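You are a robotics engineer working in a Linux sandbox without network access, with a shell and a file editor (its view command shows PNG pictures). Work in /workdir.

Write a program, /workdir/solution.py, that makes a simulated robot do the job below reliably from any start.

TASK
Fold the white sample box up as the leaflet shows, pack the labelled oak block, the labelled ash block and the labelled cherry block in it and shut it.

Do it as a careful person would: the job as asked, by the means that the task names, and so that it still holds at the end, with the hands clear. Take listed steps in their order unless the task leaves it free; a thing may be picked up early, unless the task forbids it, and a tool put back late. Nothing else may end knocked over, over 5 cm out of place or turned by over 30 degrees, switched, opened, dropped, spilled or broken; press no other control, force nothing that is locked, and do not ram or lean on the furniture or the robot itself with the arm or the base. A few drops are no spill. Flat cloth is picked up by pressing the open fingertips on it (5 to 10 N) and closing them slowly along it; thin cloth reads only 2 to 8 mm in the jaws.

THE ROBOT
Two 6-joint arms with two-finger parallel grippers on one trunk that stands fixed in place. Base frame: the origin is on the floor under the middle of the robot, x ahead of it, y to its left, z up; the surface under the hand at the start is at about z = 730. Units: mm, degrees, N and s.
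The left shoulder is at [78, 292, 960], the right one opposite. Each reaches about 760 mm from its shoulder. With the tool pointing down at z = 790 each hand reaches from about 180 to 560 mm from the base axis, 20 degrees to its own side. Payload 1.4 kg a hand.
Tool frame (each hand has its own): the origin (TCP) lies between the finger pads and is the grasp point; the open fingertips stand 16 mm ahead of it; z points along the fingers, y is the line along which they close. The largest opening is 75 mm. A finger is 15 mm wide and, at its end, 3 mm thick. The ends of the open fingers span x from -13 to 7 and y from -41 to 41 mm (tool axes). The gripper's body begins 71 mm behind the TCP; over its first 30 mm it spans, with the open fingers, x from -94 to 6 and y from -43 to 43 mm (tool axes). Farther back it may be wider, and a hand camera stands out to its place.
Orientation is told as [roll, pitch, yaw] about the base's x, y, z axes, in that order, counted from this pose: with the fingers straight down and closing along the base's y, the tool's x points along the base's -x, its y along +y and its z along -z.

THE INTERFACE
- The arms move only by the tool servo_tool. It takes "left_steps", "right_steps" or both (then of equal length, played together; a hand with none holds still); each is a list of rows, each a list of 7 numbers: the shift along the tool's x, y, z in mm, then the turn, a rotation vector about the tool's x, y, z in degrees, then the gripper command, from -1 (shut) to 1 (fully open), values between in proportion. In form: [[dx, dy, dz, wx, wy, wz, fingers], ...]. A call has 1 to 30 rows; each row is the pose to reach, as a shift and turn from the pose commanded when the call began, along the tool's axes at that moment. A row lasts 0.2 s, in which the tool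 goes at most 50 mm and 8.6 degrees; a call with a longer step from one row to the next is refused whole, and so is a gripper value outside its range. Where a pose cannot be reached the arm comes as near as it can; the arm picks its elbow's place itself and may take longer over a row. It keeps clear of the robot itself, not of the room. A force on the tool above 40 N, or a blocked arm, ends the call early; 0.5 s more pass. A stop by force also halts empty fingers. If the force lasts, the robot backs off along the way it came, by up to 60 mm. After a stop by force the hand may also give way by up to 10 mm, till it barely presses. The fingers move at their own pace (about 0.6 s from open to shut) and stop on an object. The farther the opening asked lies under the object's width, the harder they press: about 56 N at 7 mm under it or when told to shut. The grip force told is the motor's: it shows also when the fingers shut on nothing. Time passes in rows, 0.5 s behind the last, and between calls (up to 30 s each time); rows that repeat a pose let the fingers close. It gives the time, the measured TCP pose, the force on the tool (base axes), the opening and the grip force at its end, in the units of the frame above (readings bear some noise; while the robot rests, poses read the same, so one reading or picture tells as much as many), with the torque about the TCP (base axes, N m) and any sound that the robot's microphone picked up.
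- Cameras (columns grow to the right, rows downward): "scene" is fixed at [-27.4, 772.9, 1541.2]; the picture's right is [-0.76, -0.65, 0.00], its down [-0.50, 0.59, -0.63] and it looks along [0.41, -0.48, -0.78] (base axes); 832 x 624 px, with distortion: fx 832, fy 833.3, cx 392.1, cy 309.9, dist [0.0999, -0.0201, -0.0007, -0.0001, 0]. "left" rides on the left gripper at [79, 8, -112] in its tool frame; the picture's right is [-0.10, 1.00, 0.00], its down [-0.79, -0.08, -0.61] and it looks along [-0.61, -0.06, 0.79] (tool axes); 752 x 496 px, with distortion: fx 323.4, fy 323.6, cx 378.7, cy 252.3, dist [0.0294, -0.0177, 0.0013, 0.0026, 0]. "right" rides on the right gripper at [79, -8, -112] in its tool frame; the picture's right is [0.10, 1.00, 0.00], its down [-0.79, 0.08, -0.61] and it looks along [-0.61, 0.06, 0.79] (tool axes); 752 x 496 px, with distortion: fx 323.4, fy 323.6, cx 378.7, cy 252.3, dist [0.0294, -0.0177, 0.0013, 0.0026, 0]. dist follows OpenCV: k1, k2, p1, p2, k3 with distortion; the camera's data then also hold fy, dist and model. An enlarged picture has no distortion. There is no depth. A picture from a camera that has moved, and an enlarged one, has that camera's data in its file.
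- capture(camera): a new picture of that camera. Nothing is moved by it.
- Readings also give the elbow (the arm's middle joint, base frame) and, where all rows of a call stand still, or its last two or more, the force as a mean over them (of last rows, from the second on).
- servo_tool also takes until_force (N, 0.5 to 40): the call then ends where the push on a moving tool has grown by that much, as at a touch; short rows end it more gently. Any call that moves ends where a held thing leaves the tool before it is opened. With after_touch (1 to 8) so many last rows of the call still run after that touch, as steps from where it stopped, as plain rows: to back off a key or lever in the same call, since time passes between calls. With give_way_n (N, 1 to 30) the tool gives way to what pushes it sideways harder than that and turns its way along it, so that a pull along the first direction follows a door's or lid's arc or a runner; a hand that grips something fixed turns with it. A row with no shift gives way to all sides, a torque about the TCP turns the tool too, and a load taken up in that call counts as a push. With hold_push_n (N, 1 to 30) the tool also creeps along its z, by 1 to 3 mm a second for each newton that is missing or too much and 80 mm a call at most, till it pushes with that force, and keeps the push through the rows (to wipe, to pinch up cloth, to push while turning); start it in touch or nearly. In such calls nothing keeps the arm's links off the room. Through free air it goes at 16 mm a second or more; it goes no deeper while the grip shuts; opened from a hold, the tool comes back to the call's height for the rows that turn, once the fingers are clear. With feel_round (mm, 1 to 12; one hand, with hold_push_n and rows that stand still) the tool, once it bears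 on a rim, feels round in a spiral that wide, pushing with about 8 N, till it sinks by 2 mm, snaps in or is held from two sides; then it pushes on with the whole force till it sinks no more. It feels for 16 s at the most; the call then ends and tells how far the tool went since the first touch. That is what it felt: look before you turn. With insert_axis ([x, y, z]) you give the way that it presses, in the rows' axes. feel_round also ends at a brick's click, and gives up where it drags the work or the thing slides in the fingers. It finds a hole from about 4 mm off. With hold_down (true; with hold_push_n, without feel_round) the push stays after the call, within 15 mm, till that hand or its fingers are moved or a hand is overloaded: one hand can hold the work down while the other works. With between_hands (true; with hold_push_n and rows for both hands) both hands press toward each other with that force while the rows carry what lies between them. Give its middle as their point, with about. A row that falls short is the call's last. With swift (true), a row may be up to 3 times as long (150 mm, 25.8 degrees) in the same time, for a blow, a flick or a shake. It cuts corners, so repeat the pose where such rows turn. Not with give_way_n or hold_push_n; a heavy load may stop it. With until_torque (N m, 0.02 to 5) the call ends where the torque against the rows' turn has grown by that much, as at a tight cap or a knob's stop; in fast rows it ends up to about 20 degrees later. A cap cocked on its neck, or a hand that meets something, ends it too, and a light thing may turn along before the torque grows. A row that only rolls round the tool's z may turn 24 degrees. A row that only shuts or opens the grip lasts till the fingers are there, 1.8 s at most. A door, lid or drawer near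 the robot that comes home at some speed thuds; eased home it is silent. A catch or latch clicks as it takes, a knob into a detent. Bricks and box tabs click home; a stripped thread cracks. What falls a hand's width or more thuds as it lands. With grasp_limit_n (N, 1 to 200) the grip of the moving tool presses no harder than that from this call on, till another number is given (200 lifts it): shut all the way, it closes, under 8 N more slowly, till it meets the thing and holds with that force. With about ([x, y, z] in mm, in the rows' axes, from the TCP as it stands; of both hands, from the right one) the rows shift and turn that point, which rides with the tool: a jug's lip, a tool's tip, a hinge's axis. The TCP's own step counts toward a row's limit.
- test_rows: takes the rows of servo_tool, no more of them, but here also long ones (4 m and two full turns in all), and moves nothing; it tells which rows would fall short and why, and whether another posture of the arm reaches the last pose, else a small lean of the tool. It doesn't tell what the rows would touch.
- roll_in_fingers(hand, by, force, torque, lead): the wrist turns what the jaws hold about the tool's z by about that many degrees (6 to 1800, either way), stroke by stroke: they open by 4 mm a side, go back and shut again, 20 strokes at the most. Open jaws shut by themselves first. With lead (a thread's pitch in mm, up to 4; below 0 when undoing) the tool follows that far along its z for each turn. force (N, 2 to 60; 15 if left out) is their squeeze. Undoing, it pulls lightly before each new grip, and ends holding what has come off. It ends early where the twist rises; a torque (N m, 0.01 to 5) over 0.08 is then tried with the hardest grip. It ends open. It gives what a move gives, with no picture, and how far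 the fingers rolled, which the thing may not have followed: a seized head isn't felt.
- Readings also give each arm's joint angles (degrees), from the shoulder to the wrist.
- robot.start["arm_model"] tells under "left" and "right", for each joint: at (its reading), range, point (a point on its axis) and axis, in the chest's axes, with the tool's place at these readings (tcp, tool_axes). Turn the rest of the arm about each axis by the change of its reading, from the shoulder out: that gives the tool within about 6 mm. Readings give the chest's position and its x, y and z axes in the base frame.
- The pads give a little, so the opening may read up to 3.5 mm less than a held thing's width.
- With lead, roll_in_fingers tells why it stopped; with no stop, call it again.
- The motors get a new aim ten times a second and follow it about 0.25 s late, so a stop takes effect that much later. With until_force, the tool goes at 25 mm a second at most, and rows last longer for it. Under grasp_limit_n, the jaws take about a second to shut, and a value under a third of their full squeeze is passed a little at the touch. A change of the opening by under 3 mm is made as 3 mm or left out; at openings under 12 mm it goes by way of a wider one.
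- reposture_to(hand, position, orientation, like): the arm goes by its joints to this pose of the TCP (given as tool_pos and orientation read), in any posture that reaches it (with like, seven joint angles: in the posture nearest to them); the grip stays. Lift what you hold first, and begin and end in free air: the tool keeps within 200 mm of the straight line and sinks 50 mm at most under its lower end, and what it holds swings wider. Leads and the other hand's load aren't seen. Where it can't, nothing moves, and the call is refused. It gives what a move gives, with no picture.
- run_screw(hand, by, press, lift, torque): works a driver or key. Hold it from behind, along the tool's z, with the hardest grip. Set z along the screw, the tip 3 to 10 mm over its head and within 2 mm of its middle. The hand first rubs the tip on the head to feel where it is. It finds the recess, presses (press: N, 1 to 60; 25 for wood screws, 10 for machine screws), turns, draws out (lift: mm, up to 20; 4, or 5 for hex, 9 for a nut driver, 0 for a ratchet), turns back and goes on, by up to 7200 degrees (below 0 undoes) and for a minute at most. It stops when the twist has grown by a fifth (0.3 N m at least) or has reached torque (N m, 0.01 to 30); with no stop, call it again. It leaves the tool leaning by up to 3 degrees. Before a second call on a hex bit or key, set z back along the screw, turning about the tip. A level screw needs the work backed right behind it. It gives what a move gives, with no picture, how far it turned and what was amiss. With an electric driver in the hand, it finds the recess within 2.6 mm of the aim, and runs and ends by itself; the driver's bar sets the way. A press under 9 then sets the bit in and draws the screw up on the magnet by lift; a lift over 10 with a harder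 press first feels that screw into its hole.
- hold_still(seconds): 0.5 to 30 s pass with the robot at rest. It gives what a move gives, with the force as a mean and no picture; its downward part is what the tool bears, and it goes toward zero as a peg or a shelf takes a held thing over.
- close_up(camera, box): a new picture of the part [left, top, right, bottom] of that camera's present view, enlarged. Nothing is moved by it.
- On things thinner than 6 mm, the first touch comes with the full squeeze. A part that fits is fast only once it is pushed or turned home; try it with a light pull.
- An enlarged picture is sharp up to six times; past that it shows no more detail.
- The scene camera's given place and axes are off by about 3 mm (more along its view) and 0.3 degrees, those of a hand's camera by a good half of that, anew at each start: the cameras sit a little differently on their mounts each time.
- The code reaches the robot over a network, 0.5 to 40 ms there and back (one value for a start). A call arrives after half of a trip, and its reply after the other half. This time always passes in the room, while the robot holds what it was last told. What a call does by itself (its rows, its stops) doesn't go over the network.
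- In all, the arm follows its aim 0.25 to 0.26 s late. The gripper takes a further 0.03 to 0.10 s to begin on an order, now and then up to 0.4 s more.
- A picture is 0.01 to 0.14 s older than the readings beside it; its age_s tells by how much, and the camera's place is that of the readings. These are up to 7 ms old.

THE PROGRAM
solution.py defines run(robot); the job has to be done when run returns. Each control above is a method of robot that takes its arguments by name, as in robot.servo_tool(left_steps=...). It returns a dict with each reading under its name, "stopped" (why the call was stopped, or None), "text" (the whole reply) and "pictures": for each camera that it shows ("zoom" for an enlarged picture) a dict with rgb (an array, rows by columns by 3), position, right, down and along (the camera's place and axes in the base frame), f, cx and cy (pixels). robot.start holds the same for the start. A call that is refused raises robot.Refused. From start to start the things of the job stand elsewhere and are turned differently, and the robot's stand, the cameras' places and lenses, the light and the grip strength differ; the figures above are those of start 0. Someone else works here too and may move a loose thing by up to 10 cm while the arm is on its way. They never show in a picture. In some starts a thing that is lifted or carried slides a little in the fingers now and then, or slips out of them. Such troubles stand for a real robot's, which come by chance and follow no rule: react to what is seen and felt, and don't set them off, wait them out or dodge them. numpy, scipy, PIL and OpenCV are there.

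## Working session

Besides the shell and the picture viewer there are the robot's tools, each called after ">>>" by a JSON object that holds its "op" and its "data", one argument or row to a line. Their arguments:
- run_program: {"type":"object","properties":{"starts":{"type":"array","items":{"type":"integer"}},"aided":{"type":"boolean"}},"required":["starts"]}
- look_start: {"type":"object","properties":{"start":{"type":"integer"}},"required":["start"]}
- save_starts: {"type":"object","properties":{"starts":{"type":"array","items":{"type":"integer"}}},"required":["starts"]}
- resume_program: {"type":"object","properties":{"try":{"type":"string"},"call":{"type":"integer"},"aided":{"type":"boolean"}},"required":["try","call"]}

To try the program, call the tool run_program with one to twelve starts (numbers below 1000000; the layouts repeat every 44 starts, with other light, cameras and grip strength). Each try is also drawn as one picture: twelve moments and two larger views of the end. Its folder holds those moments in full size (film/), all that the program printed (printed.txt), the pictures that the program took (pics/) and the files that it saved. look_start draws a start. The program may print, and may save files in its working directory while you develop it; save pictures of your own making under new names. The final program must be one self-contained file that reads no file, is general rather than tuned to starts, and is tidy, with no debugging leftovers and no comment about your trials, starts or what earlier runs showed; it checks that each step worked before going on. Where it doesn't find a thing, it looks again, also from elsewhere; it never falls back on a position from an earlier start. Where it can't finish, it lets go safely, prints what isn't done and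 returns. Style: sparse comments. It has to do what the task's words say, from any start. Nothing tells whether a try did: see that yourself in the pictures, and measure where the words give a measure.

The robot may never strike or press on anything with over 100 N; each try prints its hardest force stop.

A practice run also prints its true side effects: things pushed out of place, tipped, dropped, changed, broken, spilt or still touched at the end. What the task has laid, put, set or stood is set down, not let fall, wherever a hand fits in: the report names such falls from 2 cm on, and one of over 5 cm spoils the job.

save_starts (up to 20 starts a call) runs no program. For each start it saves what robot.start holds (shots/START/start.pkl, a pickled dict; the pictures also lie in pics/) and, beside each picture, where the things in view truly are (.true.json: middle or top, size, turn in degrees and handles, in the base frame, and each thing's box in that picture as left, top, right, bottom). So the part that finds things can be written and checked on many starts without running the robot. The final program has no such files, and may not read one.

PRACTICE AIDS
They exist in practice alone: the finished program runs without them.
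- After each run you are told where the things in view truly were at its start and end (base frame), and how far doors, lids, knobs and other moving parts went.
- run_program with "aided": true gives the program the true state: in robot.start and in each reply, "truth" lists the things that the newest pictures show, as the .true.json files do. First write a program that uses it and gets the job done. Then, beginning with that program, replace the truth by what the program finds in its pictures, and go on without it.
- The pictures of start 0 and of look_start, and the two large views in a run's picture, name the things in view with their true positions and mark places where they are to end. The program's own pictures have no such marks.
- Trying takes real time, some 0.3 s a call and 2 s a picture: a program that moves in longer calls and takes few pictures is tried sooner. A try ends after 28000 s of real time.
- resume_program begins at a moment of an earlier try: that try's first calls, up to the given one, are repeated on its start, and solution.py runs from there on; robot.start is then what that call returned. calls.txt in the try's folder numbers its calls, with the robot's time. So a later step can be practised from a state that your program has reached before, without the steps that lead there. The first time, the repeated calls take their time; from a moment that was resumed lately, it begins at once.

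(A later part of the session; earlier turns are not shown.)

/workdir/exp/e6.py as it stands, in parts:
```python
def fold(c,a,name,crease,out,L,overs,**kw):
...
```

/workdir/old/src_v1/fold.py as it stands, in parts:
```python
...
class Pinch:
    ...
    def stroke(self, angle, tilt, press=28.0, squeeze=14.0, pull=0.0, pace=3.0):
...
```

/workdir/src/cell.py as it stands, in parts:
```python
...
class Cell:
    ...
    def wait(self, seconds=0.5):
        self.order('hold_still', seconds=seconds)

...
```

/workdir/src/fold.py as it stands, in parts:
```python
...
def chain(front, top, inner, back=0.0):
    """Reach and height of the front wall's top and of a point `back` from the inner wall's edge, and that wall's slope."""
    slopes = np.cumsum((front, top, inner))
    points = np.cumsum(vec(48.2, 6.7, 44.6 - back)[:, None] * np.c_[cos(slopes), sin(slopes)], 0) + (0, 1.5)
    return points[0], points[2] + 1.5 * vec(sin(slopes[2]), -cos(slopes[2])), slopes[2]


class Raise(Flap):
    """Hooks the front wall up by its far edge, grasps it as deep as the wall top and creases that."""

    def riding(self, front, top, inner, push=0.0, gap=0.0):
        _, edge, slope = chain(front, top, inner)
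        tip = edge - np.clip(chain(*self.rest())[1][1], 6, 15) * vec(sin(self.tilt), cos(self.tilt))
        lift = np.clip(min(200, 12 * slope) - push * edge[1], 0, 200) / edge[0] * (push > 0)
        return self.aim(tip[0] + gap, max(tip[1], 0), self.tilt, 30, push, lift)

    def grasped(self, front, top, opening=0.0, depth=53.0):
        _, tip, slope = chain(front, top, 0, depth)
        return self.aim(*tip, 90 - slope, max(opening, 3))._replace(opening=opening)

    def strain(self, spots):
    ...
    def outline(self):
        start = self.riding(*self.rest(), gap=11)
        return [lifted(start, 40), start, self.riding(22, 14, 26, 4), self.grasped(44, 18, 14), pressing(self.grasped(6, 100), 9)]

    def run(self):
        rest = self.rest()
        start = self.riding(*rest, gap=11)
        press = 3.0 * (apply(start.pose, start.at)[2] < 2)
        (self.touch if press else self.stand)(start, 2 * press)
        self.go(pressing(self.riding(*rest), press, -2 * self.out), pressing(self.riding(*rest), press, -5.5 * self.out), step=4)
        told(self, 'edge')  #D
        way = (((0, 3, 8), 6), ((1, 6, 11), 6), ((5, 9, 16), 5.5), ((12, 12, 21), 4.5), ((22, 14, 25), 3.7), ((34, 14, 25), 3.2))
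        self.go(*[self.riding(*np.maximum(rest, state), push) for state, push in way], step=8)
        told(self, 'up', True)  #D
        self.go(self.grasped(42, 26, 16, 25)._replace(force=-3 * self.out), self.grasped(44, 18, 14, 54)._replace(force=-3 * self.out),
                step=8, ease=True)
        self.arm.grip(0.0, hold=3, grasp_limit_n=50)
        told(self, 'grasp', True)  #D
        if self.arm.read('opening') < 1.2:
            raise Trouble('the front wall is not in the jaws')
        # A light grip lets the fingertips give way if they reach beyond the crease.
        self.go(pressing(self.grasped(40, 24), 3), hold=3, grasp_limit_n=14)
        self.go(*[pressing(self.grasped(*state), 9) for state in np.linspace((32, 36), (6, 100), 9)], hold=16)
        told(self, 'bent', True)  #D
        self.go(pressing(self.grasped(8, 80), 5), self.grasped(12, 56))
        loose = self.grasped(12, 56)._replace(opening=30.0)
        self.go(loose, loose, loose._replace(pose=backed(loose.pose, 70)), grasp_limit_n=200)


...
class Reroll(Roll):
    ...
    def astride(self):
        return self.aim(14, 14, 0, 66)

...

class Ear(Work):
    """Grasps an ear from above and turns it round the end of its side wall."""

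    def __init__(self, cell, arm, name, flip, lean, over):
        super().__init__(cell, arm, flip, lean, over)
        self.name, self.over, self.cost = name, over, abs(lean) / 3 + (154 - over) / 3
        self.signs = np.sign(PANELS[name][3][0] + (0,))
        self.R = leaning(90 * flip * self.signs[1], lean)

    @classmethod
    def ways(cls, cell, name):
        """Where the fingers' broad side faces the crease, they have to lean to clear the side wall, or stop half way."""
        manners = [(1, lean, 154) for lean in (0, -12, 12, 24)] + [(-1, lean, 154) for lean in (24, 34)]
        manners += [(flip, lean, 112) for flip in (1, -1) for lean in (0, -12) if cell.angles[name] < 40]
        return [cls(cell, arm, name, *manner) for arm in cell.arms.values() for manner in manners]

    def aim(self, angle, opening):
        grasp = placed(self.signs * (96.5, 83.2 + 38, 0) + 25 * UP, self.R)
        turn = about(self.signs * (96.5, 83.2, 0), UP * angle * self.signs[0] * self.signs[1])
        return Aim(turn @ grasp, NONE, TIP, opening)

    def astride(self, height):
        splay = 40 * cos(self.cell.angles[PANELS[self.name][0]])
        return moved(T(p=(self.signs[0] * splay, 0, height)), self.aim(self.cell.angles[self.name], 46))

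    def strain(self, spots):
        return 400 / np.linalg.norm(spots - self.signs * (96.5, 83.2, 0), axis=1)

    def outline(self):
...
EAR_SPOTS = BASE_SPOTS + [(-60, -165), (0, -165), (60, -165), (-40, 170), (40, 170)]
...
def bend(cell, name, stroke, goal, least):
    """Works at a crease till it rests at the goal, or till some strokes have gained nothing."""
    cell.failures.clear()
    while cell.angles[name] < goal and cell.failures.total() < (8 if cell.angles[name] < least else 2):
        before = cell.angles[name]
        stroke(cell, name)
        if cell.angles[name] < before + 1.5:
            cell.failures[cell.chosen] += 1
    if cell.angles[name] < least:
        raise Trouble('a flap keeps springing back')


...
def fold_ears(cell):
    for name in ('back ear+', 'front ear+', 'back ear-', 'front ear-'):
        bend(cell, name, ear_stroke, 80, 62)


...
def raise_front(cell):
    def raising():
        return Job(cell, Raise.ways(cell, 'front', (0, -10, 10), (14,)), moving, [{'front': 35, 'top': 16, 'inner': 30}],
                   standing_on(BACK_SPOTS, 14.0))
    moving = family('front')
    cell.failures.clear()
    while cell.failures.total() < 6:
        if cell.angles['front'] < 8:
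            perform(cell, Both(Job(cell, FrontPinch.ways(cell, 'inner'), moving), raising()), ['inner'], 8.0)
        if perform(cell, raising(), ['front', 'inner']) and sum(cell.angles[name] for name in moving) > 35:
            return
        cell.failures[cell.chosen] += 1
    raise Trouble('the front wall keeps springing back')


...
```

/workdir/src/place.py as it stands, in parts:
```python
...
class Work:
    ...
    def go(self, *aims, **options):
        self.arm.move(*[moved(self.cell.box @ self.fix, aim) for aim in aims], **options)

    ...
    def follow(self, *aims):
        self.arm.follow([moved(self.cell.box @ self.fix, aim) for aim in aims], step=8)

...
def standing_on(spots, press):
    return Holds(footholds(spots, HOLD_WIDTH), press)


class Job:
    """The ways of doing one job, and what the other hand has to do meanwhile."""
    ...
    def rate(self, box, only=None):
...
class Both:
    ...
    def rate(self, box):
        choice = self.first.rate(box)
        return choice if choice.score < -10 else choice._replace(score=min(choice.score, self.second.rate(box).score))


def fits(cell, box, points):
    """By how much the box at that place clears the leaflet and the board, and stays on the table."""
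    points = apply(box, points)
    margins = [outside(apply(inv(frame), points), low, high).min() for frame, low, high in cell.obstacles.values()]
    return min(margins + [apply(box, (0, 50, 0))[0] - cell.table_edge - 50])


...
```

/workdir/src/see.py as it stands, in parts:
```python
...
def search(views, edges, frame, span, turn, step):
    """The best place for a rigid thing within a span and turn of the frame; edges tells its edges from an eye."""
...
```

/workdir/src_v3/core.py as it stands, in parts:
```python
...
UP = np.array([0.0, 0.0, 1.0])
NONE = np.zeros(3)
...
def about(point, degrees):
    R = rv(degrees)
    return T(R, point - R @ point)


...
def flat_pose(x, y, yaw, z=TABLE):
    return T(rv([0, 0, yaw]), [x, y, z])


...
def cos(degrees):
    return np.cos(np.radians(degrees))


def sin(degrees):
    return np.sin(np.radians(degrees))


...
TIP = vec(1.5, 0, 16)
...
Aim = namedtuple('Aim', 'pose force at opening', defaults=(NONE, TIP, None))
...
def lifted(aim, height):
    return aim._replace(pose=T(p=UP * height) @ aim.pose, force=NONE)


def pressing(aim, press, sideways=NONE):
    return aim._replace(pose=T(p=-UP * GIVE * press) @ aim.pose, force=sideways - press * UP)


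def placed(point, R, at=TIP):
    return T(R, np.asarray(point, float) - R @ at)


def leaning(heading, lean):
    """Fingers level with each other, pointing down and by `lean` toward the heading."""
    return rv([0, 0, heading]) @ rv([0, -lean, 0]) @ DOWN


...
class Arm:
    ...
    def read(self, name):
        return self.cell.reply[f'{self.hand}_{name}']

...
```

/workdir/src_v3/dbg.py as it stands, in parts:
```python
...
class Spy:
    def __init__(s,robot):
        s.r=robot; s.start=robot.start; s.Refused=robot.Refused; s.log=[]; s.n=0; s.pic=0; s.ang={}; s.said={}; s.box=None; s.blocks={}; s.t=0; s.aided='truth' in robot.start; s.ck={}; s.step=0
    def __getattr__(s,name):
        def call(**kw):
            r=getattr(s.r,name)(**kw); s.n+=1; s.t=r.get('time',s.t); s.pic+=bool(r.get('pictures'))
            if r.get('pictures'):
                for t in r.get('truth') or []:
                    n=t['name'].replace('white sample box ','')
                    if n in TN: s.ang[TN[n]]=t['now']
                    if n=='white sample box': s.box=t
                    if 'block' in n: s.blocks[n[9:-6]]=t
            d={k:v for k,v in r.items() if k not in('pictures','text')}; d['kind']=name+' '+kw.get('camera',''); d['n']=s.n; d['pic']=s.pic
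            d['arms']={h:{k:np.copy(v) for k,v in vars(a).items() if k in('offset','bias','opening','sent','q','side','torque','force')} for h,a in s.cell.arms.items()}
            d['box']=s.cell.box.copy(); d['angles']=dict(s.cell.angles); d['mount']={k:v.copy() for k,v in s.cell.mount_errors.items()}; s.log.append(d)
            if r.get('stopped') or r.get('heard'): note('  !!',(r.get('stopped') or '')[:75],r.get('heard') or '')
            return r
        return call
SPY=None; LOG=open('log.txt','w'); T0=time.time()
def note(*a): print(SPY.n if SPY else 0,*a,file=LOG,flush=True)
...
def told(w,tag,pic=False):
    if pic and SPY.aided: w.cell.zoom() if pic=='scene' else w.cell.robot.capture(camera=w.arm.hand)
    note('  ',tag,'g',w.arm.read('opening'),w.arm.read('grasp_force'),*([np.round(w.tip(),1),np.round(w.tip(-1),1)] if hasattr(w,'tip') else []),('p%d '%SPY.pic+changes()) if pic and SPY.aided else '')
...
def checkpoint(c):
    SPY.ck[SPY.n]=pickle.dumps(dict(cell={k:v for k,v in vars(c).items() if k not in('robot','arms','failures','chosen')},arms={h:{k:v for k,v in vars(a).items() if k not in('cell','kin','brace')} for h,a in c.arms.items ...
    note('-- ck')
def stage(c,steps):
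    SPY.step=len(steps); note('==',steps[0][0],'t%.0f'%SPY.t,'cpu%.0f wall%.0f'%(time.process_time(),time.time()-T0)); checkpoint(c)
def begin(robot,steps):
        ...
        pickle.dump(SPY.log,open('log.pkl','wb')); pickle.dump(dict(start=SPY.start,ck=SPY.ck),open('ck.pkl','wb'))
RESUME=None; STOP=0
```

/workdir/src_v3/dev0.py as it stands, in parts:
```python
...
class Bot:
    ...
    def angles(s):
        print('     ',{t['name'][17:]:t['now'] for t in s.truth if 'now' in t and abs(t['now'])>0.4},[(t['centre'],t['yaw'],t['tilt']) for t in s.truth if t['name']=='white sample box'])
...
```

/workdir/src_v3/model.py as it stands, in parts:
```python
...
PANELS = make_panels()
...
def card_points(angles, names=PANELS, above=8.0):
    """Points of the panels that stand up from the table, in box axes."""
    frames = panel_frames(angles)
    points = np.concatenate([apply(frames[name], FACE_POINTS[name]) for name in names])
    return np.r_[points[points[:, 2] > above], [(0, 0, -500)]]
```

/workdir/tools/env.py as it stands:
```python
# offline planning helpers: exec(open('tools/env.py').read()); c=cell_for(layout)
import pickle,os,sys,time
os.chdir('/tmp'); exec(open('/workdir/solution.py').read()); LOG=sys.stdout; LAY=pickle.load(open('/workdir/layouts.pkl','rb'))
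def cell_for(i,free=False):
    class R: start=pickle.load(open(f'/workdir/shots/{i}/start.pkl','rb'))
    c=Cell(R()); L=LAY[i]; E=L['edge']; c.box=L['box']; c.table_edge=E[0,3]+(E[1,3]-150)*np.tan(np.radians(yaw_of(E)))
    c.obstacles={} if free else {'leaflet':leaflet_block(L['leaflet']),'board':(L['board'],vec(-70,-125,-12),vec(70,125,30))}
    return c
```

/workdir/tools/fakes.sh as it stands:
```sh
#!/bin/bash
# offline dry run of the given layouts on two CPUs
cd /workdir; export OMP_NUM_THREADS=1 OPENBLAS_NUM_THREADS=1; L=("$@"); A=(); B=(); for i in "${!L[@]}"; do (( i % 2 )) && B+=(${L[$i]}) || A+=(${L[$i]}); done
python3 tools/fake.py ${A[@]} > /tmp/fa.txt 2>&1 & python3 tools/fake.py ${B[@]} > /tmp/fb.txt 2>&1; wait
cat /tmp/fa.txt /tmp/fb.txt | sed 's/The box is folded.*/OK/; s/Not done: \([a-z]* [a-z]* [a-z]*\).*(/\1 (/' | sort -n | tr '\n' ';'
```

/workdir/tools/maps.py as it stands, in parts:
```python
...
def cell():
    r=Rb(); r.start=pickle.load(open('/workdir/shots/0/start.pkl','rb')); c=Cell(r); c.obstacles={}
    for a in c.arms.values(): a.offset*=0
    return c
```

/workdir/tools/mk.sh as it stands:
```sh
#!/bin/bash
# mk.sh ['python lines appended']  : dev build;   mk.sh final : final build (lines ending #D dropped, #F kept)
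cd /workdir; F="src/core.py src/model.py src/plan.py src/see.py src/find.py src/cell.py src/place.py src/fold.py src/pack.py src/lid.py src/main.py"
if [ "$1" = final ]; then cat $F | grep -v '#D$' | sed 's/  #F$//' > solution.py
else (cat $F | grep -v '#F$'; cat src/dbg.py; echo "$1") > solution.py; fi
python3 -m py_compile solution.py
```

```bash
cd /workdir && cat > /tmp/t1.py <<'E'
exec(open('/workdir/tools/env.py').read())
c=cell_for(0)
c.angles.update({'side+':82.,'side-':82.,'back ear+':85.})
name='front ear+'
pts=card_points(c.angles,above=-9)[:-1:3]
for start in (0,62):
  c.angles[name]=start
  for m in [(-1,12,154),(-1,24,154)]:
    for holds in (0,1):
        J=Job(c,[Ear(c,a,name,*m) for a in c.arms.values()],[name,'side+'],[{name:a} for a in (0,60,100,150)],*[standing_on(EAR_SPOTS,12.0)][:holds])
        res=[(J.rate(flat_pose(x,y,a)).score,x,y,a,fits(c,flat_pose(x,y,a),pts)) for x in range(330,520,30) for y in range(50,330,50) for a in range(-36,37,18)]
        res.sort(reverse=True); print(start,m,holds,np.round(res[:4]).tolist(),'fit',np.round([r for r in res if r[4]>12][:3]).tolist())
E
python3 /tmp/t1.py
```

```text
0 (-1, 12, 154) 0 [[24.0, 390.0, 300.0, -36.0, -61.0], [24.0, 390.0, 250.0, -36.0, -67.0], [24.0, 420.0, 300.0, -36.0, -74.0], [24.0, 420.0, 250.0, -36.0, -93.0]] fit [[23.0, 360.0, 300.0, -18.0, 13.0], [23.0, 330.0, 300.0, -18.0, 38.0], [23.0, 330.0, 250.0, -18.0, 35.0]]
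0 (-1, 12, 154) 1 [[8.0, 360.0, 100.0, 0.0, -14.0], [5.0, 330.0, 100.0, 18.0, -14.0], [1.0, 360.0, 50.0, 18.0, -14.0], [-1.0, 330.0, 100.0, 0.0, -14.0]] fit [[-8.0, 420.0, 300.0, 0.0, 22.0], [-8.0, 420.0, 250.0, 0.0, 19.0], [-8.0, 420.0, 200.0, 0.0, 16.0]]
0 (-1, 24, 154) 0 [[20.0, 450.0, 250.0, -36.0, -99.0], [20.0, 420.0, 250.0, -36.0, -93.0], [20.0, 390.0, 250.0, -36.0, -67.0], [20.0, 390.0, 300.0, -36.0, -61.0]] fit [[19.0, 360.0, 300.0, -18.0, 13.0], [19.0, 330.0, 300.0, -18.0, 38.0], [11.0, 330.0, 250.0, -18.0, 35.0]]
0 (-1, 24, 154) 1 [[-4.0, 360.0, 50.0, 18.0, -14.0], [-5.0, 330.0, 100.0, 18.0, -14.0], [-6.0, 330.0, 100.0, 0.0, -14.0], [-8.0, 390.0, 50.0, 18.0, -17.0]] fit [[-18.0, 420.0, 300.0, 0.0, 22.0], [-19.0, 390.0, 300.0, 0.0, 48.0], [-19.0, 390.0, 250.0, 0.0, 45.0]]
62 (-1, 12, 154) 0 [[24.0, 390.0, 300.0, -36.0, -61.0], [24.0, 420.0, 300.0, -36.0, -74.0], [24.0, 360.0, 300.0, -18.0, 13.0], [24.0, 390.0, 250.0, -36.0, -67.0]] fit [[24.0, 360.0, 300.0, -18.0, 13.0], [24.0, 330.0, 300.0, 0.0, 100.0], [24.0, 330.0, 250.0, 0.0, 73.0]]
62 (-1, 12, 154) 1 [[22.0, 330.0, 50.0, 36.0, -17.0], [8.0, 360.0, 100.0, 0.0, -14.0], [5.0, 330.0, 100.0, 18.0, -14.0], [1.0, 360.0, 50.0, 18.0, -14.0]] fit [[-1.0, 390.0, 200.0, 18.0, 14.0], [-1.0, 360.0, 200.0, 36.0, 14.0], [-2.0, 360.0, 200.0, 18.0, 20.0]]
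62 (-1, 24, 154) 0 [[20.0, 420.0, 250.0, -36.0, -93.0], [20.0, 450.0, 250.0, -36.0, -99.0], [20.0, 390.0, 300.0, -18.0, -6.0], [20.0, 420.0, 200.0, -36.0, -96.0]] fit [[20.0, 360.0, 300.0, 0.0, 74.0], [20.0, 330.0, 300.0, 18.0, 72.0], [20.0, 390.0, 300.0, 0.0, 48.0]]
62 (-1, 24, 154) 1 [[19.0, 330.0, 50.0, 36.0, -17.0], [12.0, 360.0, 50.0, 36.0, -17.0], [-3.0, 330.0, 150.0, 18.0, -12.0], [-4.0, 360.0, 150.0, 18.0, -14.0]] fit [[-7.0, 330.0, 200.0, 36.0, 35.0], [-8.0, 360.0, 200.0, 36.0, 14.0], [-8.0, 360.0, 200.0, 18.0, 20.0]]
```

```bash
cd /workdir && python3 - <<'E'
s=open('src/fold.py').read()
a=s.index('class Ear(Work)'); b=s.index('    def astride(self, height):\n        splay = 40')
s=s[:a]+'''class Ear(Work):
    """Grasps an ear from above and turns it round the end of its side wall."""

    def __init__(self, cell, arm, name, flip, lean):
        super().__init__(cell, arm, flip, lean)
        # Where the fingers' broad side faces the crease, it comes up against the side wall.
        self.radius, self.over = (38.0, 154.0) if flip > 0 else (47.0, min(154.0, 148.0 + lean))
        self.name, self.cost = name, abs(lean) / 3 + (154 - self.over) / 3
        self.signs = np.sign(PANELS[name][3][0] + (0,))
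        self.R = leaning(90 * flip * self.signs[1], lean)

    @classmethod
    def ways(cls, cell, name):
        return [cls(cell, arm, name, flip, lean) for arm in cell.arms.values() for flip in (1, -1) for lean in (0, -12, 12, 24)]

    def aim(self, angle, opening):
        grasp = placed(self.signs * (96.5, 83.2 + self.radius, 0) + 25 * UP, self.R)
        turn = about(self.signs * (96.5, 83.2, 0), UP * angle * self.signs[0] * self.signs[1])
        return Aim(turn @ grasp, NONE, TIP, opening)

'''+s[b:]
s=s.replace("bend(cell, name, ear_stroke, 80, 62)","bend(cell, name, ear_stroke, 75, 62)")
s=s.replace('''        before = cell.angles[name]
        stroke(cell, name)
''','''        before = cell.angles[name]
        with suppress(*[NoWay][:int(before >= least)]):
            stroke(cell, name)
''') if 0 else s
open('src/fold.py','w').write(s)
E
grep -n "class Ear" -A22 src_v3/fold.py | grep -n "grasp\|R =" ; tools/mk.sh; tools/fakes.sh 0 1 2 4; for i in 0 4; do grep -E "DO Ear|carry|searched" /tmp/fake/$i/log.txt | head -14|cut -c1-150; done
```

```text
3:309-    OVER = 145.0
9:315-        self.R = leaning(90 * flip, lean)
12:318-        grasp = placed(self.signs * (96.5, 83.2 + 34, 0) + 25 * UP, self.R)
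14:320-        return Aim(turn @ grasp, NONE, TIP, opening)
0 OK;1 OK;2 OK;4 OK;49    searched 29 22 (array([375., 250.]), 18)
49   carry left side+ (0, -1, 0) 28 1.0
98    searched 44 18 (array([360., 200.]), 27)
98   carry left side+ (0, -1, 0) 28 1.0
122 DO Ear back ear+ left [-1.0, 0.0] score 25 hold [ -60. -165.] [ 0.  0. -1.] -12.0 at [360. 200.  27.]
137    searched 51 17 (array([360., 275.]), 0)
137   carry left side+ (0, -1, 0) 28 1.0
148 DO Ear front ear+ left [-1.0, -12.0] score 17 hold [ -60. -165.] [ 0.2  0.6 -0.7] -12.0 at [360. 275.  -0.]
163 DO Ear back ear- left [1.0, 0.0] score 25 hold [ -60. -165.] [ 0.  0. -1.] -12.0 at [360. 275.  -0.]
179    searched 55 19 (array([405., 275.]), 9)
179   carry left side+ (0, 1, 0) 27 1.0
190 DO Ear front ear- left [1.0, 24.0] score 19 hold [  60. -165.] [ 0.3  0.5 -0.8] -12.0 at [405. 275.   9.]
206    searched 48 7 (array([375., 225.]), -9)
206   carry left side- (0, 1, 0) 27 1.0
99 DO Ear back ear+ left [-1.0, 0.0] score 25 hold [ -60. -165.] [ 0.  0. -1.] -12.0 at [402. 246.  16.]
114    searched 51 17 (array([390., 275.]), 0)
114   carry left side- (0, -1, 0) 28 1.0
125 DO Ear front ear+ left [-1.0, -12.0] score 17 hold [ -60. -165.] [ 0.3  0.6 -0.7] -12.0 at [390. 275.  -0.]
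140 DO Ear back ear- left [1.0, 0.0] score 26 hold [ -60. -165.] [ 0.  0. -1.] -12.0 at [390. 275.  -0.]
155    searched 26 19 (array([405., 275.]), 9)
155   carry left side- (0, -1, 0) 28 1.0
166 DO Ear front ear- left [1.0, 24.0] score 19 hold [  60. -165.] [ 0.3  0.5 -0.8] -12.0 at [405. 275.   9.]
181    searched 55 7 (array([375., 225.]), -9)
181   carry left side+ (0, -1, 0) 28 1.0
221    searched 48 18 (array([390., 200.]), 27)
221   carry left side+ (0, -1, 0) 28 1.0
302    searched 31 22 (array([390., 250.]), 9)
302   carry left side- (0, -1, 0) 28 1.0
```

```bash
cd /workdir && tools/mk.sh && (tools/fakes.sh $(seq 0 43) > /tmp/all44.txt 2>&1 &) ; sleep 8; grep -n -e "-- ck" -e "==" runs/076_start2/log.txt | sed -n '1,200p' | awk -F: '{print $2}' | tr '\n' ' ' | cut -c1-900; tools/mk.sh 'RESUME=("076_start2",568); STOP=5'
```

```text
0 == finding the things t0 cpu1 wall0 0 -- ck 51 == folding the sides up t88 cpu13 wall80 51 -- ck 51 -- ck 73 -- ck 95 -- ck 115 -- ck 134 -- ck 154 -- ck 176 -- ck 198 -- ck 221 -- ck 263 -- ck 305 -- ck 325 -- ck 347 -- ck 368 -- ck 388 -- ck 409 -- ck 430 == folding the ears in t778 cpu36 wall754 430 -- ck 430 -- ck 454 -- ck 478 -- ck 522 -- ck 568 == raising the front wall t1018 cpu56 wall1046 568 -- ck 568 -- ck 589 -- ck 617 == locking the front wall t1100 cpu59 wall1144 617 -- ck 617 -- ck 665 -- ck 704 -- ck 743 -- ck 771 -- ck 790 -- ck 819 -- ck 830 -- ck 846 -- ck 
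```

>>> {"op": "resume_program", "data": {
  "try": "076_start2",
  "call": 568,
  "aided": true
}}

```text
start 2: the program ran to its end; ended at 1755 s after 415 calls; force stops 1, the hardest at 40 N; side effects: none; picture: runs/077_start2/film.png
truly, at the start (base frame, mm): white sample box middle [312.0, 55.0, 731.0], turned 20.0 degrees; labelled oak block middle [346.0, -227.0, 751.0], turned -100.0 degrees; white sample box inside top [311.0, 57.0, 733.0], turned 20.0 degrees; labelled ash block middle [425.0, -241.0, 751.0], turned -100.0 degrees; labelled cherry block middle [504.0, -254.0, 751.0], turned -100.0 degrees; white sample box left side middle [199.0, 13.0, 731.0], turned to 0.0 degrees (shut 90.0, open 0.0); white sample box front wall middle [351.0, -49.0, 731.0], turned to -0.0 degrees (shut 90.0, open 0.0); white sample box left front ear middle [238.0, -92.0, 731.0], turned to -0.0 degrees (shut 90.0, open 0.0); white sample box wall top middle [360.0, -75.0, 731.0], turned to -0.0 degrees (shut 90.0, open 0.0); white sample box back wall middle [273.0, 159.0, 731.0], turned to -0.0 degrees (shut 90.0, open 0.0); white sample box left back ear middle [161.0, 116.0, 731.0], turned to 0.0 degrees (shut 90.0, open 0.0); white sample box inner wall middle [370.0, -100.0, 731.0], turned to 0.0 degrees (shut 90.0, open 0.0); order board middle [425.0, -241.0, 736.0], turned -100.0 degrees; white sample box right side middle [425.0, 97.0, 731.0], turned to 0.0 degrees (shut 90.0, open 0.0); white sample box right front ear middle [464.0, -8.0, 731.0], turned to -0.0 degrees (shut 90.0, open 0.0); white sample box right back ear middle [387.0, 200.0, 731.0], turned to 0.0 degrees (shut 90.0, open 0.0)
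truly, at the end (base frame, mm): white sample box middle [389.0, 106.0, 733.0], turned 39.0 degrees; labelled oak block middle [346.0, -228.0, 751.0], turned -99.0 degrees; white sample box inside top [388.0, 108.0, 734.0], turned 39.0 degrees; labelled ash block middle [425.0, -241.0, 751.0], turned -99.0 degrees; labelled cherry block middle [504.0, -254.0, 751.0], turned -99.0 degrees; white sample box right lid wing middle [336.0, 346.0, 732.0], turned to 0.7 degrees (shut 90.0, open 0.0); white sample box right back ear middle [389.0, 224.0, 759.0], turned to 74.1 degrees (shut 90.0, open 0.0); order board middle [425.0, -242.0, 736.0], turned -99.0 degrees; white sample box lid middle [252.0, 274.0, 731.0], turned to 0.0 degrees (shut 90.0, open 0.0); white sample box lid flap middle [188.0, 352.0, 732.0], turned to 0.2 degrees (shut 90.0, open 0.0); white sample box back wall middle [319.0, 192.0, 732.0], turned to 0.9 degrees (shut 90.0, open 0.0); white sample box right side middle [466.0, 170.0, 757.0], turned to 81.7 degrees (shut 90.0, open 0.0); white sample box left back ear middle [274.0, 131.0, 759.0], turned to 71.6 degrees (shut 90.0, open 0.0); white sample box left lid wing middle [165.0, 206.0, 732.0], turned to 0.4 degrees (shut 90.0, open 0.0); white sample box left side middle [312.0, 43.0, 757.0], turned to 82.4 degrees (shut 90.0, open 0.0); white sample box right front ear middle [500.0, 84.0, 762.0], turned to 80.0 degrees (shut 90.0, open 0.0)
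truly, parts that move: white sample box left side turns from 90 (shut) to 0 (open) degrees: 0 at the start, 0 to 140.8 on the way, 82.4 at the end; white sample box front wall turns from 90 (shut) to 0 (open) degrees: -0 at the start, -30.2 to 42.9 on the way, -4.2 at the end; white sample box left front ear turns from 90 (shut) to 0 (open) degrees: -0 at the start, -10 to 144.1 on the way, 67.7 at the end; white sample box wall top turns from 90 (shut) to 0 (open) degrees: -0 at the start, -0.4 to 149 on the way, 88.6 at the end; white sample box back wall turns from 90 (shut) to 0 (open) degrees: -0 at the start, -1.5 to 6.4 on the way, 0.9 at the end; white sample box left back ear turns from 90 (shut) to 0 (open) degrees: 0 at the start, -10.2 to 144.4 on the way, 71.6 at the end; white sample box inner wall turns from 90 (shut) to 0 (open) degrees: 0 at the start, -10.7 to 31.6 on the way, 0.7 at the end; white sample box right side turns from 90 (shut) to 0 (open) degrees: 0 at the start, 0 to 143 on the way, 81.7 at the end
Not done: locking the front wall (the tabs stay out of their slots).
```

```bash
cd /workdir; sed -n 1,75p runs/077_start2/log.txt | cut -c1-190; cat /tmp/all44.txt
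```

```text
568 == raising the front wall t0 cpu1 wall975
568 -- ck
568 -- ck
568    searched 201 5 False
568 DO FrontPinch inner right [-15.0, 1.0, 0.0, 0.0] score 2 at [360.  51.  19.]
572   glance p2 [-2.1 -1.1 -0.2] sup 59 0.92
575    touch -4.6
577    shut g 54.3 7.5 [46.  -3.5] [-8.3 -0.9] 
579    slid g 45.3 1.3 [46.6 -3.6] [ 1.4 -1.1] 
582    top g 43.0 9.1 [33.  25.2] [-3.2  2. ] p3 inner=32 top=5 fe-=80 fe+=93 side-=82 side+=84 be-=81 be+=75 box(368, 56, 20, 0)
590 check p6 t1088 sup 615 0.93 err [-7.7 -6.  -1.3] inner~13.2+-6.7 | inner=12 top=0 BAD fe+:81/93
590 -- ck
590 DO Raise front right [0.0, 1.0, 0.0, 14.0] score 24 hold [ 0. 65.] [ 0.  -0.4 -0.9] -14.0 at [360.  51.  19.]
595   glance p8 [ 0.9 -0.3 -0.1] sup 95 0.94
602   glance p10 [-2.3 -1.4 -0.5] sup 17 0.98
604    touch -4.6
605    edge g 30.8 1.9 [92.  -0.1] [62.3  8. ] 
607    up g 30.6 1.3 [54.2 68.5] [24.6 76.3] p11 inner=28 top=11 front=33 fe+=80
610    grasp g 2.5 55.8 [33.4 34.9] [31.2 36. ] p12 inner=11 front=43
613    bent g 3.9 12.7 [47.9  3.7] [44.1  2.7] p13 inner=24 top=81 front=0
622 check p16 t1140 sup 582 0.93 err [-7.6 -5.7 -1.4] front~8.3+-0.7 inner~56.7+-6.1 | inner=13 top=44 front=8 
622 == locking the front wall t1140 cpu38 wall1151
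622 -- ck
622 -- ck
622    searched 59 16 (array([345.,  75.]), 27)
622   carry left side+ (0, -1, 0) 27 1.0
627   glance p18 [ 1.5 -0.1  0.2] sup 83 0.97
630    wall g 2.1 58.8 
635 TROUBLE the left arm was stopped
636    peek p19  box(342, 77, 29, 0)
646 check p22 t1201 sup 491 0.92 err [-7.  -4.5 -1.4] side+~83.6+-0.4 side-~84.4+-0.5 |  
646 DO Roll front right [-40.0, 1.0, 10.0, 8.0] score 16 hold [ 0. 65.] [-0.5 -0.5 -0.7] -16.0 hold [ 72.  -82.5] [-0.6 -0.2 -0.8] -22.0 at [335.  73.  28.]
651   glance p24 [-0.5 -0.6 -0.2] sup 100 0.82
657   glance p26 [-0.4 -0.9 -0.2] sup 110 0.79
671    rolled g 46.0 0.4 [14.  21.2] [-32.  21.] p27 inner=25 top=125 front=6 fe-=90 fe+=90
673    hard g 2.1 58.9 [-0.1 17. ] [-2.2 17. ] 
678    open g 75.0 0.1 [34.7 16. ] [-40.3  16.4] p28 inner=12 top=70 fe-=80 fe+=80 side-=78 box(343, 75, 29, 0)
685 check p31 t1248 sup 547 0.94 err [-6.6 -4.4 -1.1] front~8.0+-0.9 inner~82.9+-6.2 |  
685 -- ck
685    searched 77 17 (array([375., 125.]), 36)
685   carry left side+ (0, -1, 0) 28 1.0
690   glance p33 [1.6 0.2 0.2] sup 87 0.98
693    wall g 2.1 58.6 
703 check p36 t1303 sup 571 0.89 err [-5.5 -5.  -1.5] side+~84.1+-0.4 side-~78.4+-0.4 |  box(371, 128, 38, 0) 
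703 DO Roll front right [-40.0, 1.0, 10.0, 0.0] score 13 hold [-25.  65.] [-0.6 -0.3 -0.7] -16.0 hold [ 72.  -82.5] [-0.6 -0.2 -0.8] -22.0 at [365. 123.  36.]
708   glance p38 [-0.7  0.1  0.1] sup 77 0.87
715   glance p40 [ 0.6 -2.9 -0.4] sup 149 0.84
727    rolled g 46.7 0.7 [24.5 19.4] [-22.2  17.7] p41 inner=18 top=121 front=4 fe-=84 fe+=84
729   !! stopped in row 2 (left hand): the force on the tool passed its limit at 40  
729 TROUBLE the right arm was stopped
730    peek p42 inner=22 top=134 fe-=92 fe+=92 side-=76 box(373, 127, 38, 0)
744 check p45 t1349 sup 674 0.93 err [-6.  -5.9 -1.7] front~10.6+-0.7 inner~90.9+-5.1 | inner=14 top=77 front=10 fe-=80 fe+=80 be-=72 box(377, 118, 38, 0) 
744 -- ck
744 DO Wall side- left [0.0, -1.0, 0.0] score 27 at [371. 112.  36.]
749   glance p47 [0.6 0.2 0.1] sup 77 0.82
752    wall g 2.1 58.9 
761 check p50 t1372 sup 667 0.93 err [-6.  -5.2 -1.1] side-~83.7+-0.4 | front=7 side-=82 box(380, 119, 38, 0) 
761 -- ck
761 DO Roll front right [-20.0, 1.0, 20.0, 0.0] score 14 hold [ 0. 65.] [-0.3 -0.6 -0.7] -16.0 hold [ 72.  -82.5] [-0.6 -0.2 -0.8] -22.0 at [374. 114.  37.]
766   glance p52 [ 0.1 -0.3 -0.3] sup 87 0.84
772   glance p54 [-1.9 -0.5  0. ] sup 120 0.96
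783    rolled g 46.0 1.3 [31.1 15.1] [-14.8  12.5] p55 inner=18 top=118 front=0
785    hard g 2.3 58.3 [39.8 37. ] [37.5 36.7] 
790    open g 75.0 0.0 [39.6 22.2] [-35.3  21.7] p56 inner=11 top=76 front=7 box(374, 130, 39, 0)
797 check p59 t1418 sup 560 0.92 err [-5.1 -5.7 -2. ] front~6.6+-0.7 inner~88.2+-5.2 |  
797 -- ck
797    searched 111 12 (array([375., 100.]), 36)
797   carry left side+ (0, -1, 0) 28 1.0
802   glance p61 [ 0.4 -0.1 -0.1] sup 80 0.95
805    wall g 2.1 58.6 
817 check p64 t1477 sup 434 0.85 err [-5.8 -4.  -1.8] side+~84.6+-0.5 side-~83.3+-0.5 |  box(373, 99, 38, 0) 
817 DO Roll front right [-20.0, 1.0, 20.0, 8.0] score 10 hold [-25.  65.] [-0.5 -0.5 -0.7] -16.0 hold [ 72.  -82.5] [-0.6 -0.2 -0.8] -21.0 at [367.  95.  36.]
822   glance p66 [-0.9 -0.6 -0.4] sup 71 0.81
829   glance p68 [-1.4 -1.3  0. ] sup 136 0.94
842    rolled g 46.2 0.8 [25.  18.4] [-21.2  16.8] p69 inner=18 top=123 front=3 fe-=85 fe+=85
```

```bash
cd /workdir && ps aux | grep fake.py | head -3; cat /tmp/fa.txt /tmp/fb.txt | cut -c1-150; for s in 0 4 1 2; do python3 tools/brief.py 076_start$s | grep -E "^[0-9]* (Raise|Roll|FrontPinch)" | head -4 | cut -c1-420; echo; done
```

```text
agent    12632  0.0  0.0   4320  2668 ?        S    16:32   0:00 grep fake.py
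0 The box is folded, packed and shut.
2 The box is folded, packed and shut.
4 The box is folded, packed and shut.
6 The box is folded, packed and shut.
8 Not done: packing the blocks, shutting the lid (2 of the blocks are in the box).
10 The box is folded, packed and shut.
12 The box is folded, packed and shut.
14 Not done: packing the blocks, shutting the lid (the arms have no room at the box).
16 The box is folded, packed and shut.
18 The box is folded, packed and shut.
20 The box is folded, packed and shut.
22 The box is folded, packed and shut.
24 The box is folded, packed and shut.
26 The box is folded, packed and shut.
28 Not done: packing the blocks, shutting the lid (2 of the blocks are in the box).
30 The box is folded, packed and shut.
32 The box is folded, packed and shut.
34 The box is folded, packed and shut.
36 The box is folded, packed and shut.
38 The box is folded, packed and shut.
1 The box is folded, packed and shut.
3 Not done: packing the blocks, shutting the lid (0 of the blocks are in the box).
5 The box is folded, packed and shut.
7 Not done: packing the blocks, shutting the lid (2 of the blocks are in the box).
9 The box is folded, packed and shut.
11 Not done: packing the blocks, shutting the lid (2 of the blocks are in the box).
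13 The box is folded, packed and shut.
15 The box is folded, packed and shut.
17 The box is folded, packed and shut.
19 The box is folded, packed and shut.
21 The box is folded, packed and shut.
23 The box is folded, packed and shut.
25 The box is folded, packed and shut.
27 The box is folded, packed and shut.
29 The box is folded, packed and shut.
435 FrontPinch inner L [-15,1,0,0] s13 at [389 224 0] shut 54 13.3; slid 45.5 0; top 43.9 8.2 p128 inner=17 top=4; > inner~2 
458 Raise front R [-15,1,10,14] s11 at [389 226 0] edge 30.8 2.8; up 30.7 1.9 p134 inner=15 front=34 top=12 side+=79; grasp 2.4 52.2 p135 inner=6 front=49 top=7 fe+=74 side+=74; bent 2.4 51.7 p136 front=31 top=53 fe+=68; > front~23 inner~30 
525 Roll front R [-15,1,-10,0] s21 at [337 182 -18] rolled 46.1 1.2 p152 inner=40 front=89 top=97 fe-=90 side-=90 fe+=90 side+=90; hard 8.6 55.8; !! click, click down 9.4 9.4 p153 inner=100 top=80; above 0 40.1 p154; ridge 0 40.5 p155 inner=96 top=83; > front~89 inner~125 BAD inner:126/179 fe+:78/90 

480 FrontPinch inner R [15,-1,0,0] s12 at [327 227 -9] shut 52.4 16.6; slid 45.6 0.1; top 44.3 10.7 p141 top=4 inner=18; > inner~7 
503 Raise front R [15,-1,-10,14] s15 at [328 227 -9] edge 30.4 2.7; up 30.1 0 p147; grasp 0 30.4 p148; TROUBLE the front wall is not in the jaws p149 > front~-1 inner~8 
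533 FrontPinch inner R [15,-1,0,0] s10 at [326 224 -9] shut 49 15.2; top 48.4 11.3 p155 top=8 inner=17; > inner~8 
553 Raise front R [0,1,0,14] s10 at [326 223 -10] edge 30.4 2; up 30.4 1.1 p161 front=31 top=13 inner=16 side+=81; grasp 2.5 56.9 p162 front=49 top=10 inner=4 side+=75 fe+=75; bent 2.5 57.4 p163 side-=80 fe-=82 front=58 top=26 fe+=79; > front~29 inner~14 

426 FrontPinch inner R [15,1,0,0] s18 at [335 75 19] shut 54 12.4; slid 45.3 0.4; top 43.9 8.4 p123 top=5 inner=17; > inner~7 BAD inner:8/3 
448 Raise front R [15,1,0,14] s20 at [336 76 19] edge 30.1 2.8; up 29.9 1.6 p129 front=35 top=12 inner=15; grasp 2.5 50.2 p130 front=50 top=10 inner=4; bent 2.6 49.8 p131 front=40 top=50 side+=82; > front~25 inner~24 
478 Roll front R [0,1,0,8] s23 at [335 76 19] rolled 46.6 1.1 p137 front=91 top=38 inner=95 fe-=92 side-=84 fe+=92 side+=84; !! stopped in row 10 (right hand): the held thing left the t !! stopped in row 1 (right hand): the held thing left the to hard 8.4 47.8; down 8.9 13 p138 top=60 inner=119 fe-=90 side-=88 fe+=90 side+=88; above 0 38.1 p139 front=52 top=34 inner=71 fe-=82 side-=82 fe+=82 side+=84; ridge 0 37.9 p1
527 Roll front R [0,1,0,0] s23 at [335 75 19] rolled 47.2 1.8 p146 front=76 top=26 inner=99 fe-=92 side-=91 fe+=89 side+=90; !! stopped in row 10 (right hand): the held thing left the t hard 8.3 47.2; down 9 10.4 p147 front=90 top=60 inner=119 fe-=90 side-=88 side+=88; above 0 38.6 p148 front=53 top=34 inner=73 fe-=82 side-=82 fe+=83 side+=84; ridge 0 38.7 p149 front=51 top=36 inner=87 fe-=88 side-=91 fe+=88 side+=91

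568 FrontPinch inner R [-15,1,0,0] s26 at [360 51 19] shut 54.1 9.1; slid 44.9 0.7; top 43.7 10.8 p166 top=3 inner=19; > inner~5 
589 Raise front R [0,1,0,14] s26 at [360 52 19] edge 30.8 2; up 30.6 1.1 p172 front=35 top=12 inner=16; grasp 2.3 58.8 p173 front=50 top=9 inner=4 side+=82; bent 2.3 59.3 p174 front=36 top=52; > front~25 inner~27 
617 Roll front R [0,1,0,0] s21 at [360 52 19] rolled 46.7 0.9 p180 side-=86 front=88 fe-=89 top=58 inner=86 side+=86 fe+=89; !! stopped in row 7 (right hand): the held thing left the to hard 8.3 51.7; down 9 10.9 p181 side-=88 front=90 top=60 inner=119 side+=88; above 0 45.3 p182 side-=82 front=52 fe-=82 top=34 inner=72 side+=84 fe+=82; ridge 0 45.2 p183 side-=91 fe-=88 top=37 inner=86 side+=90 fe+=88; > front~49 inn
665 Roll front R [0,1,0,8] s21 at [360 51 19] rolled 46.7 1.2 p189 side-=91 front=73 fe-=93 top=28 inner=96 fe+=89; hard 8.3 50.4; down 9 13.3 p190 side-=88 front=90 fe-=90 top=60 inner=119; above 0 45.4 p191 side-=82 front=52 fe-=82 top=34 inner=72 side+=84 fe+=82; ridge 0 45.5 p192 side-=84 front=50 inner=80; > front~48 inner~108 
```

```bash
cd /workdir && python3 tools/pics.py 077_start2 11 12 13 16 27 31; cat tools/pics.py
```

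```text
# montage of the n-th pictures of a run: python3 tools/pics.py run_start n n ...  -> view/a.png
import sys,glob
from PIL import Image
fs=sorted((f for f in glob.glob(f'/workdir/runs/{sys.argv[1]}/pics/*.png') if not f.split('/')[-1].startswith('000')),key=lambda f:int(f.split('/')[-1].split('_')[0]))
ns=[int(n) for n in sys.argv[2:]]; w,h=(640,424) if len(ns)>1 else (900,600); W=Image.new('RGB',(w*min(2,len(ns)),h*((len(ns)+1)//2)))
for i,n in enumerate(ns): im=Image.open(fs[n-1]).convert('RGB'); k=min(w/im.width,h/im.height); W.paste(im.resize((int(im.width*k),int(im.height*k))),(w*(i%2),h*(i//2)))
W.save('/workdir/view/a.png')
```

View /workdir/view/a.png

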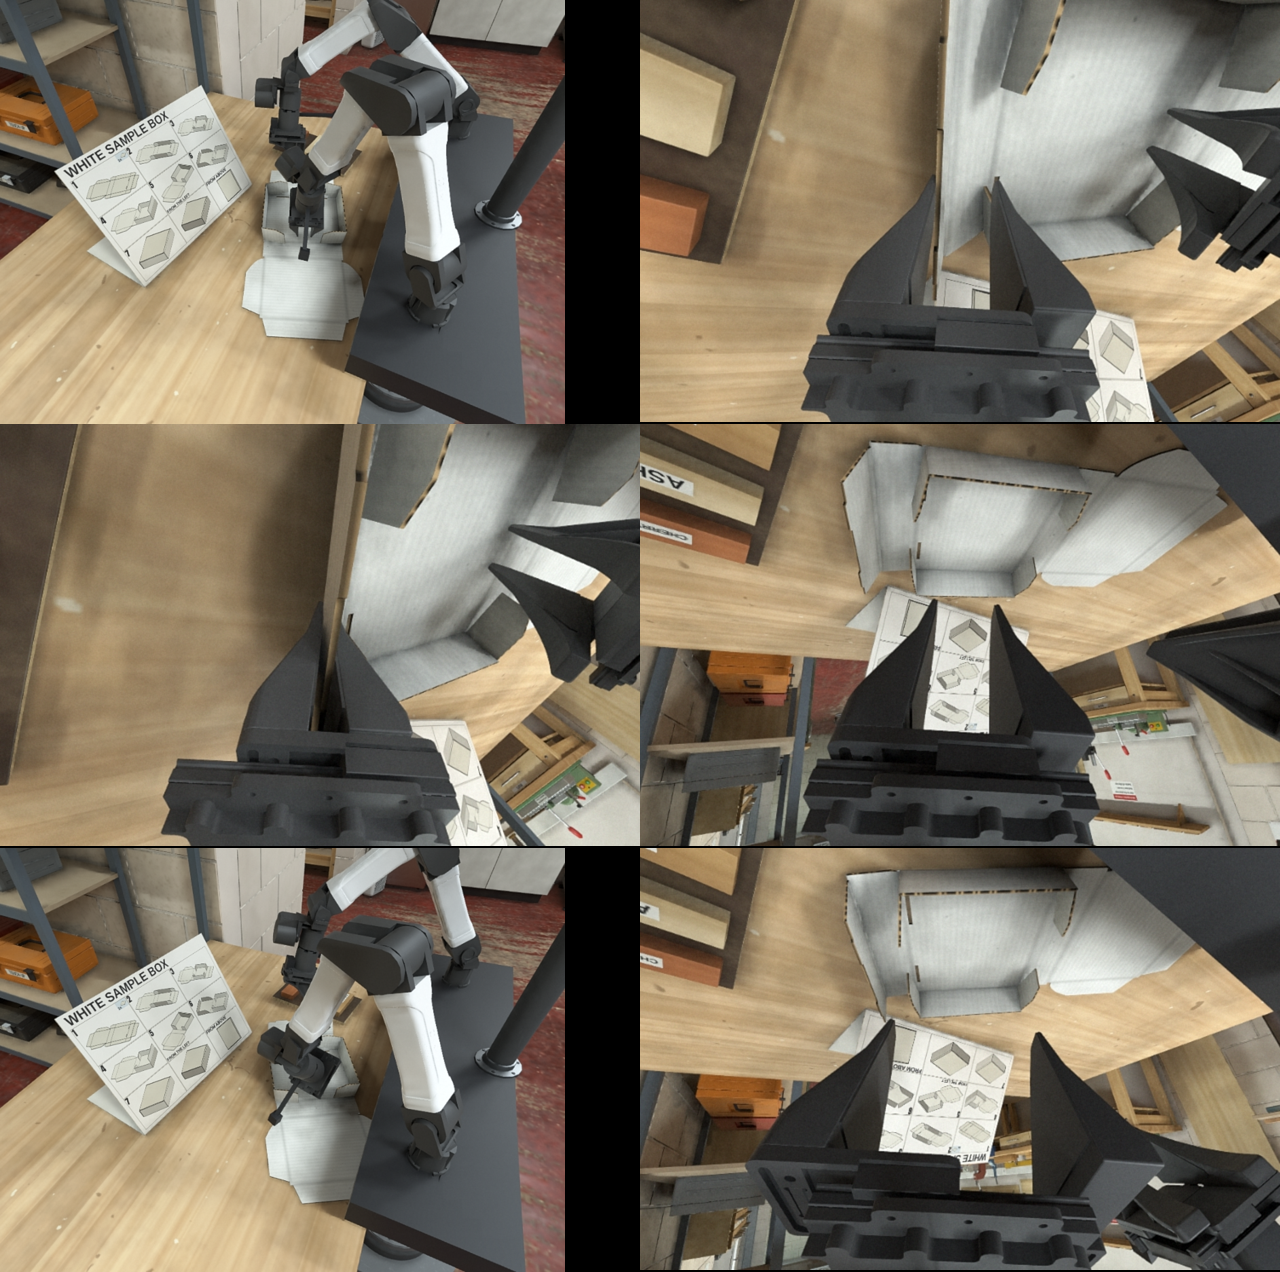

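```bash
cd /workdir && cat /tmp/fa.txt /tmp/fb.txt | grep -v "is folded" | cut -c1-100 | tr '\n' ';'; pkill -f fake.py; python3 - <<'E'
s=open('src/fold.py').read()
s=s.replace('''    def grasped(self, front, top, opening=0.0, depth=53.0):
        _, tip, slope = chain(front, top, 0, depth)
        return self.aim(*tip, 90 - slope, max(opening, 3))._replace(opening=opening)
''','''    def grasped(self, front, top, opening=0.0, load=0.0):
        _, tip, slope = chain(front, top, 0, 53.0)
        return self.aim(*tip, 90 - slope, max(opening, 3), load * sin(front), load * cos(front))._replace(opening=opening)
''')
s=s.replace('''        return [lifted(start, 40), start, self.riding(22, 14, 26, 4), self.grasped(44, 18, 14), pressing(self.grasped(6, 100), 9)]
''','''        return [lifted(start, 40), start, self.riding(22, 14, 26, 4), self.grasped(44, 18, 14), pressing(self.grasped(6, 100), 9),
                self.grasped(68, 34, 0, 4.5)]
''')
s=s.replace('''        self.go(pressing(self.grasped(8, 80), 5), self.grasped(12, 56))
        loose = self.grasped(12, 56)._replace(opening=30.0)
''','''        self.go(pressing(self.grasped(8, 84), 4), self.grasped(16, 66), grasp_limit_n=30)
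        self.follow(*[self.grasped(*state, 0, load) for *state, load in np.linspace((30, 56, 2), (68, 34, 4.5), 4)])
        self.cell.wait(3)
        told(self, 'stood', True)  #D
        self.go(self.grasped(54, 42, 0, 2), self.grasped(40, 50))
        loose = self.grasped(40, 50)._replace(opening=30.0)
''')
s=s.replace('''"""Hooks the front wall up by its far edge, grasps it as deep as the wall top and creases that."""''','''"""Hooks the front wall up by its far edge, grasps it as deep as the wall top, creases that and stands the wall up."""''')
s=s.replace('''        if cell.angles['front'] < 8:
            perform''','''        if sum(cell.angles[name] for name in moving) < 25:
            perform''')
s=s.replace('''and sum(cell.angles[name] for name in moving) > 35:''','''and cell.angles['front'] > 18:''')
s=s.replace('''    cell.failures.clear()
    cell.heard = ''
    while cell.failures.total() < 6:
        stuck''','''    cell.failures.clear()
    cell.heard = ''
    for _ in range(6):
        if cell.angles['front'] < 15:
            raise_front(cell)
        stuck''')
open('src/fold.py','w').write(s)
s=open('src/dbg.py').read()
s=s.replace('''            return r
        return call''','''            m=re.search(r'.{0,60}(would meet|short by \\d\\d).{0,70}',r.get('text') or '')
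            if m: note('  !!',m[0])
            return r
        return call''')
s=s.replace('''    note('-- ck')
''','''    note('-- ck')
    if LIMIT and SPY.n>LIMIT: raise KeyError('limit')
''').replace("RESUME=None; STOP=0","RESUME=None; STOP=0; LIMIT=0")
s=s.replace("s.said={}; s.box=None;","s.said={}; s.box=None; s.pic0=0;")
open('src/dbg.py','w').write(s)
E
ls runs/077_start2/pics | head -8; tools/mk.sh 'RESUME=("077_start2",590); STOP=5; LIMIT=720'
```

```text
8 Not done: packing the blocks, shutting the lid (2 of the blocks are in the box).;14 Not done: packing the blocks, shutting the lid (the arms have no room at the box).;28 Not done: packing the blocks, shutting the lid (2 of the blocks are in the box).;3 Not done: packing the blocks, shutting the lid (0 of the blocks are in the box).;7 Not done: packing the blocks, shutting the lid (2 of the blocks are in the box).;11 Not done: packing the blocks, shutting the lid (2 of the blocks are in the box).;1000_scene.json
1000_scene.png
1004_right.json
1004_right.png
1005_scene.json
1005_scene.png
1015_right.json
1015_right.png
```

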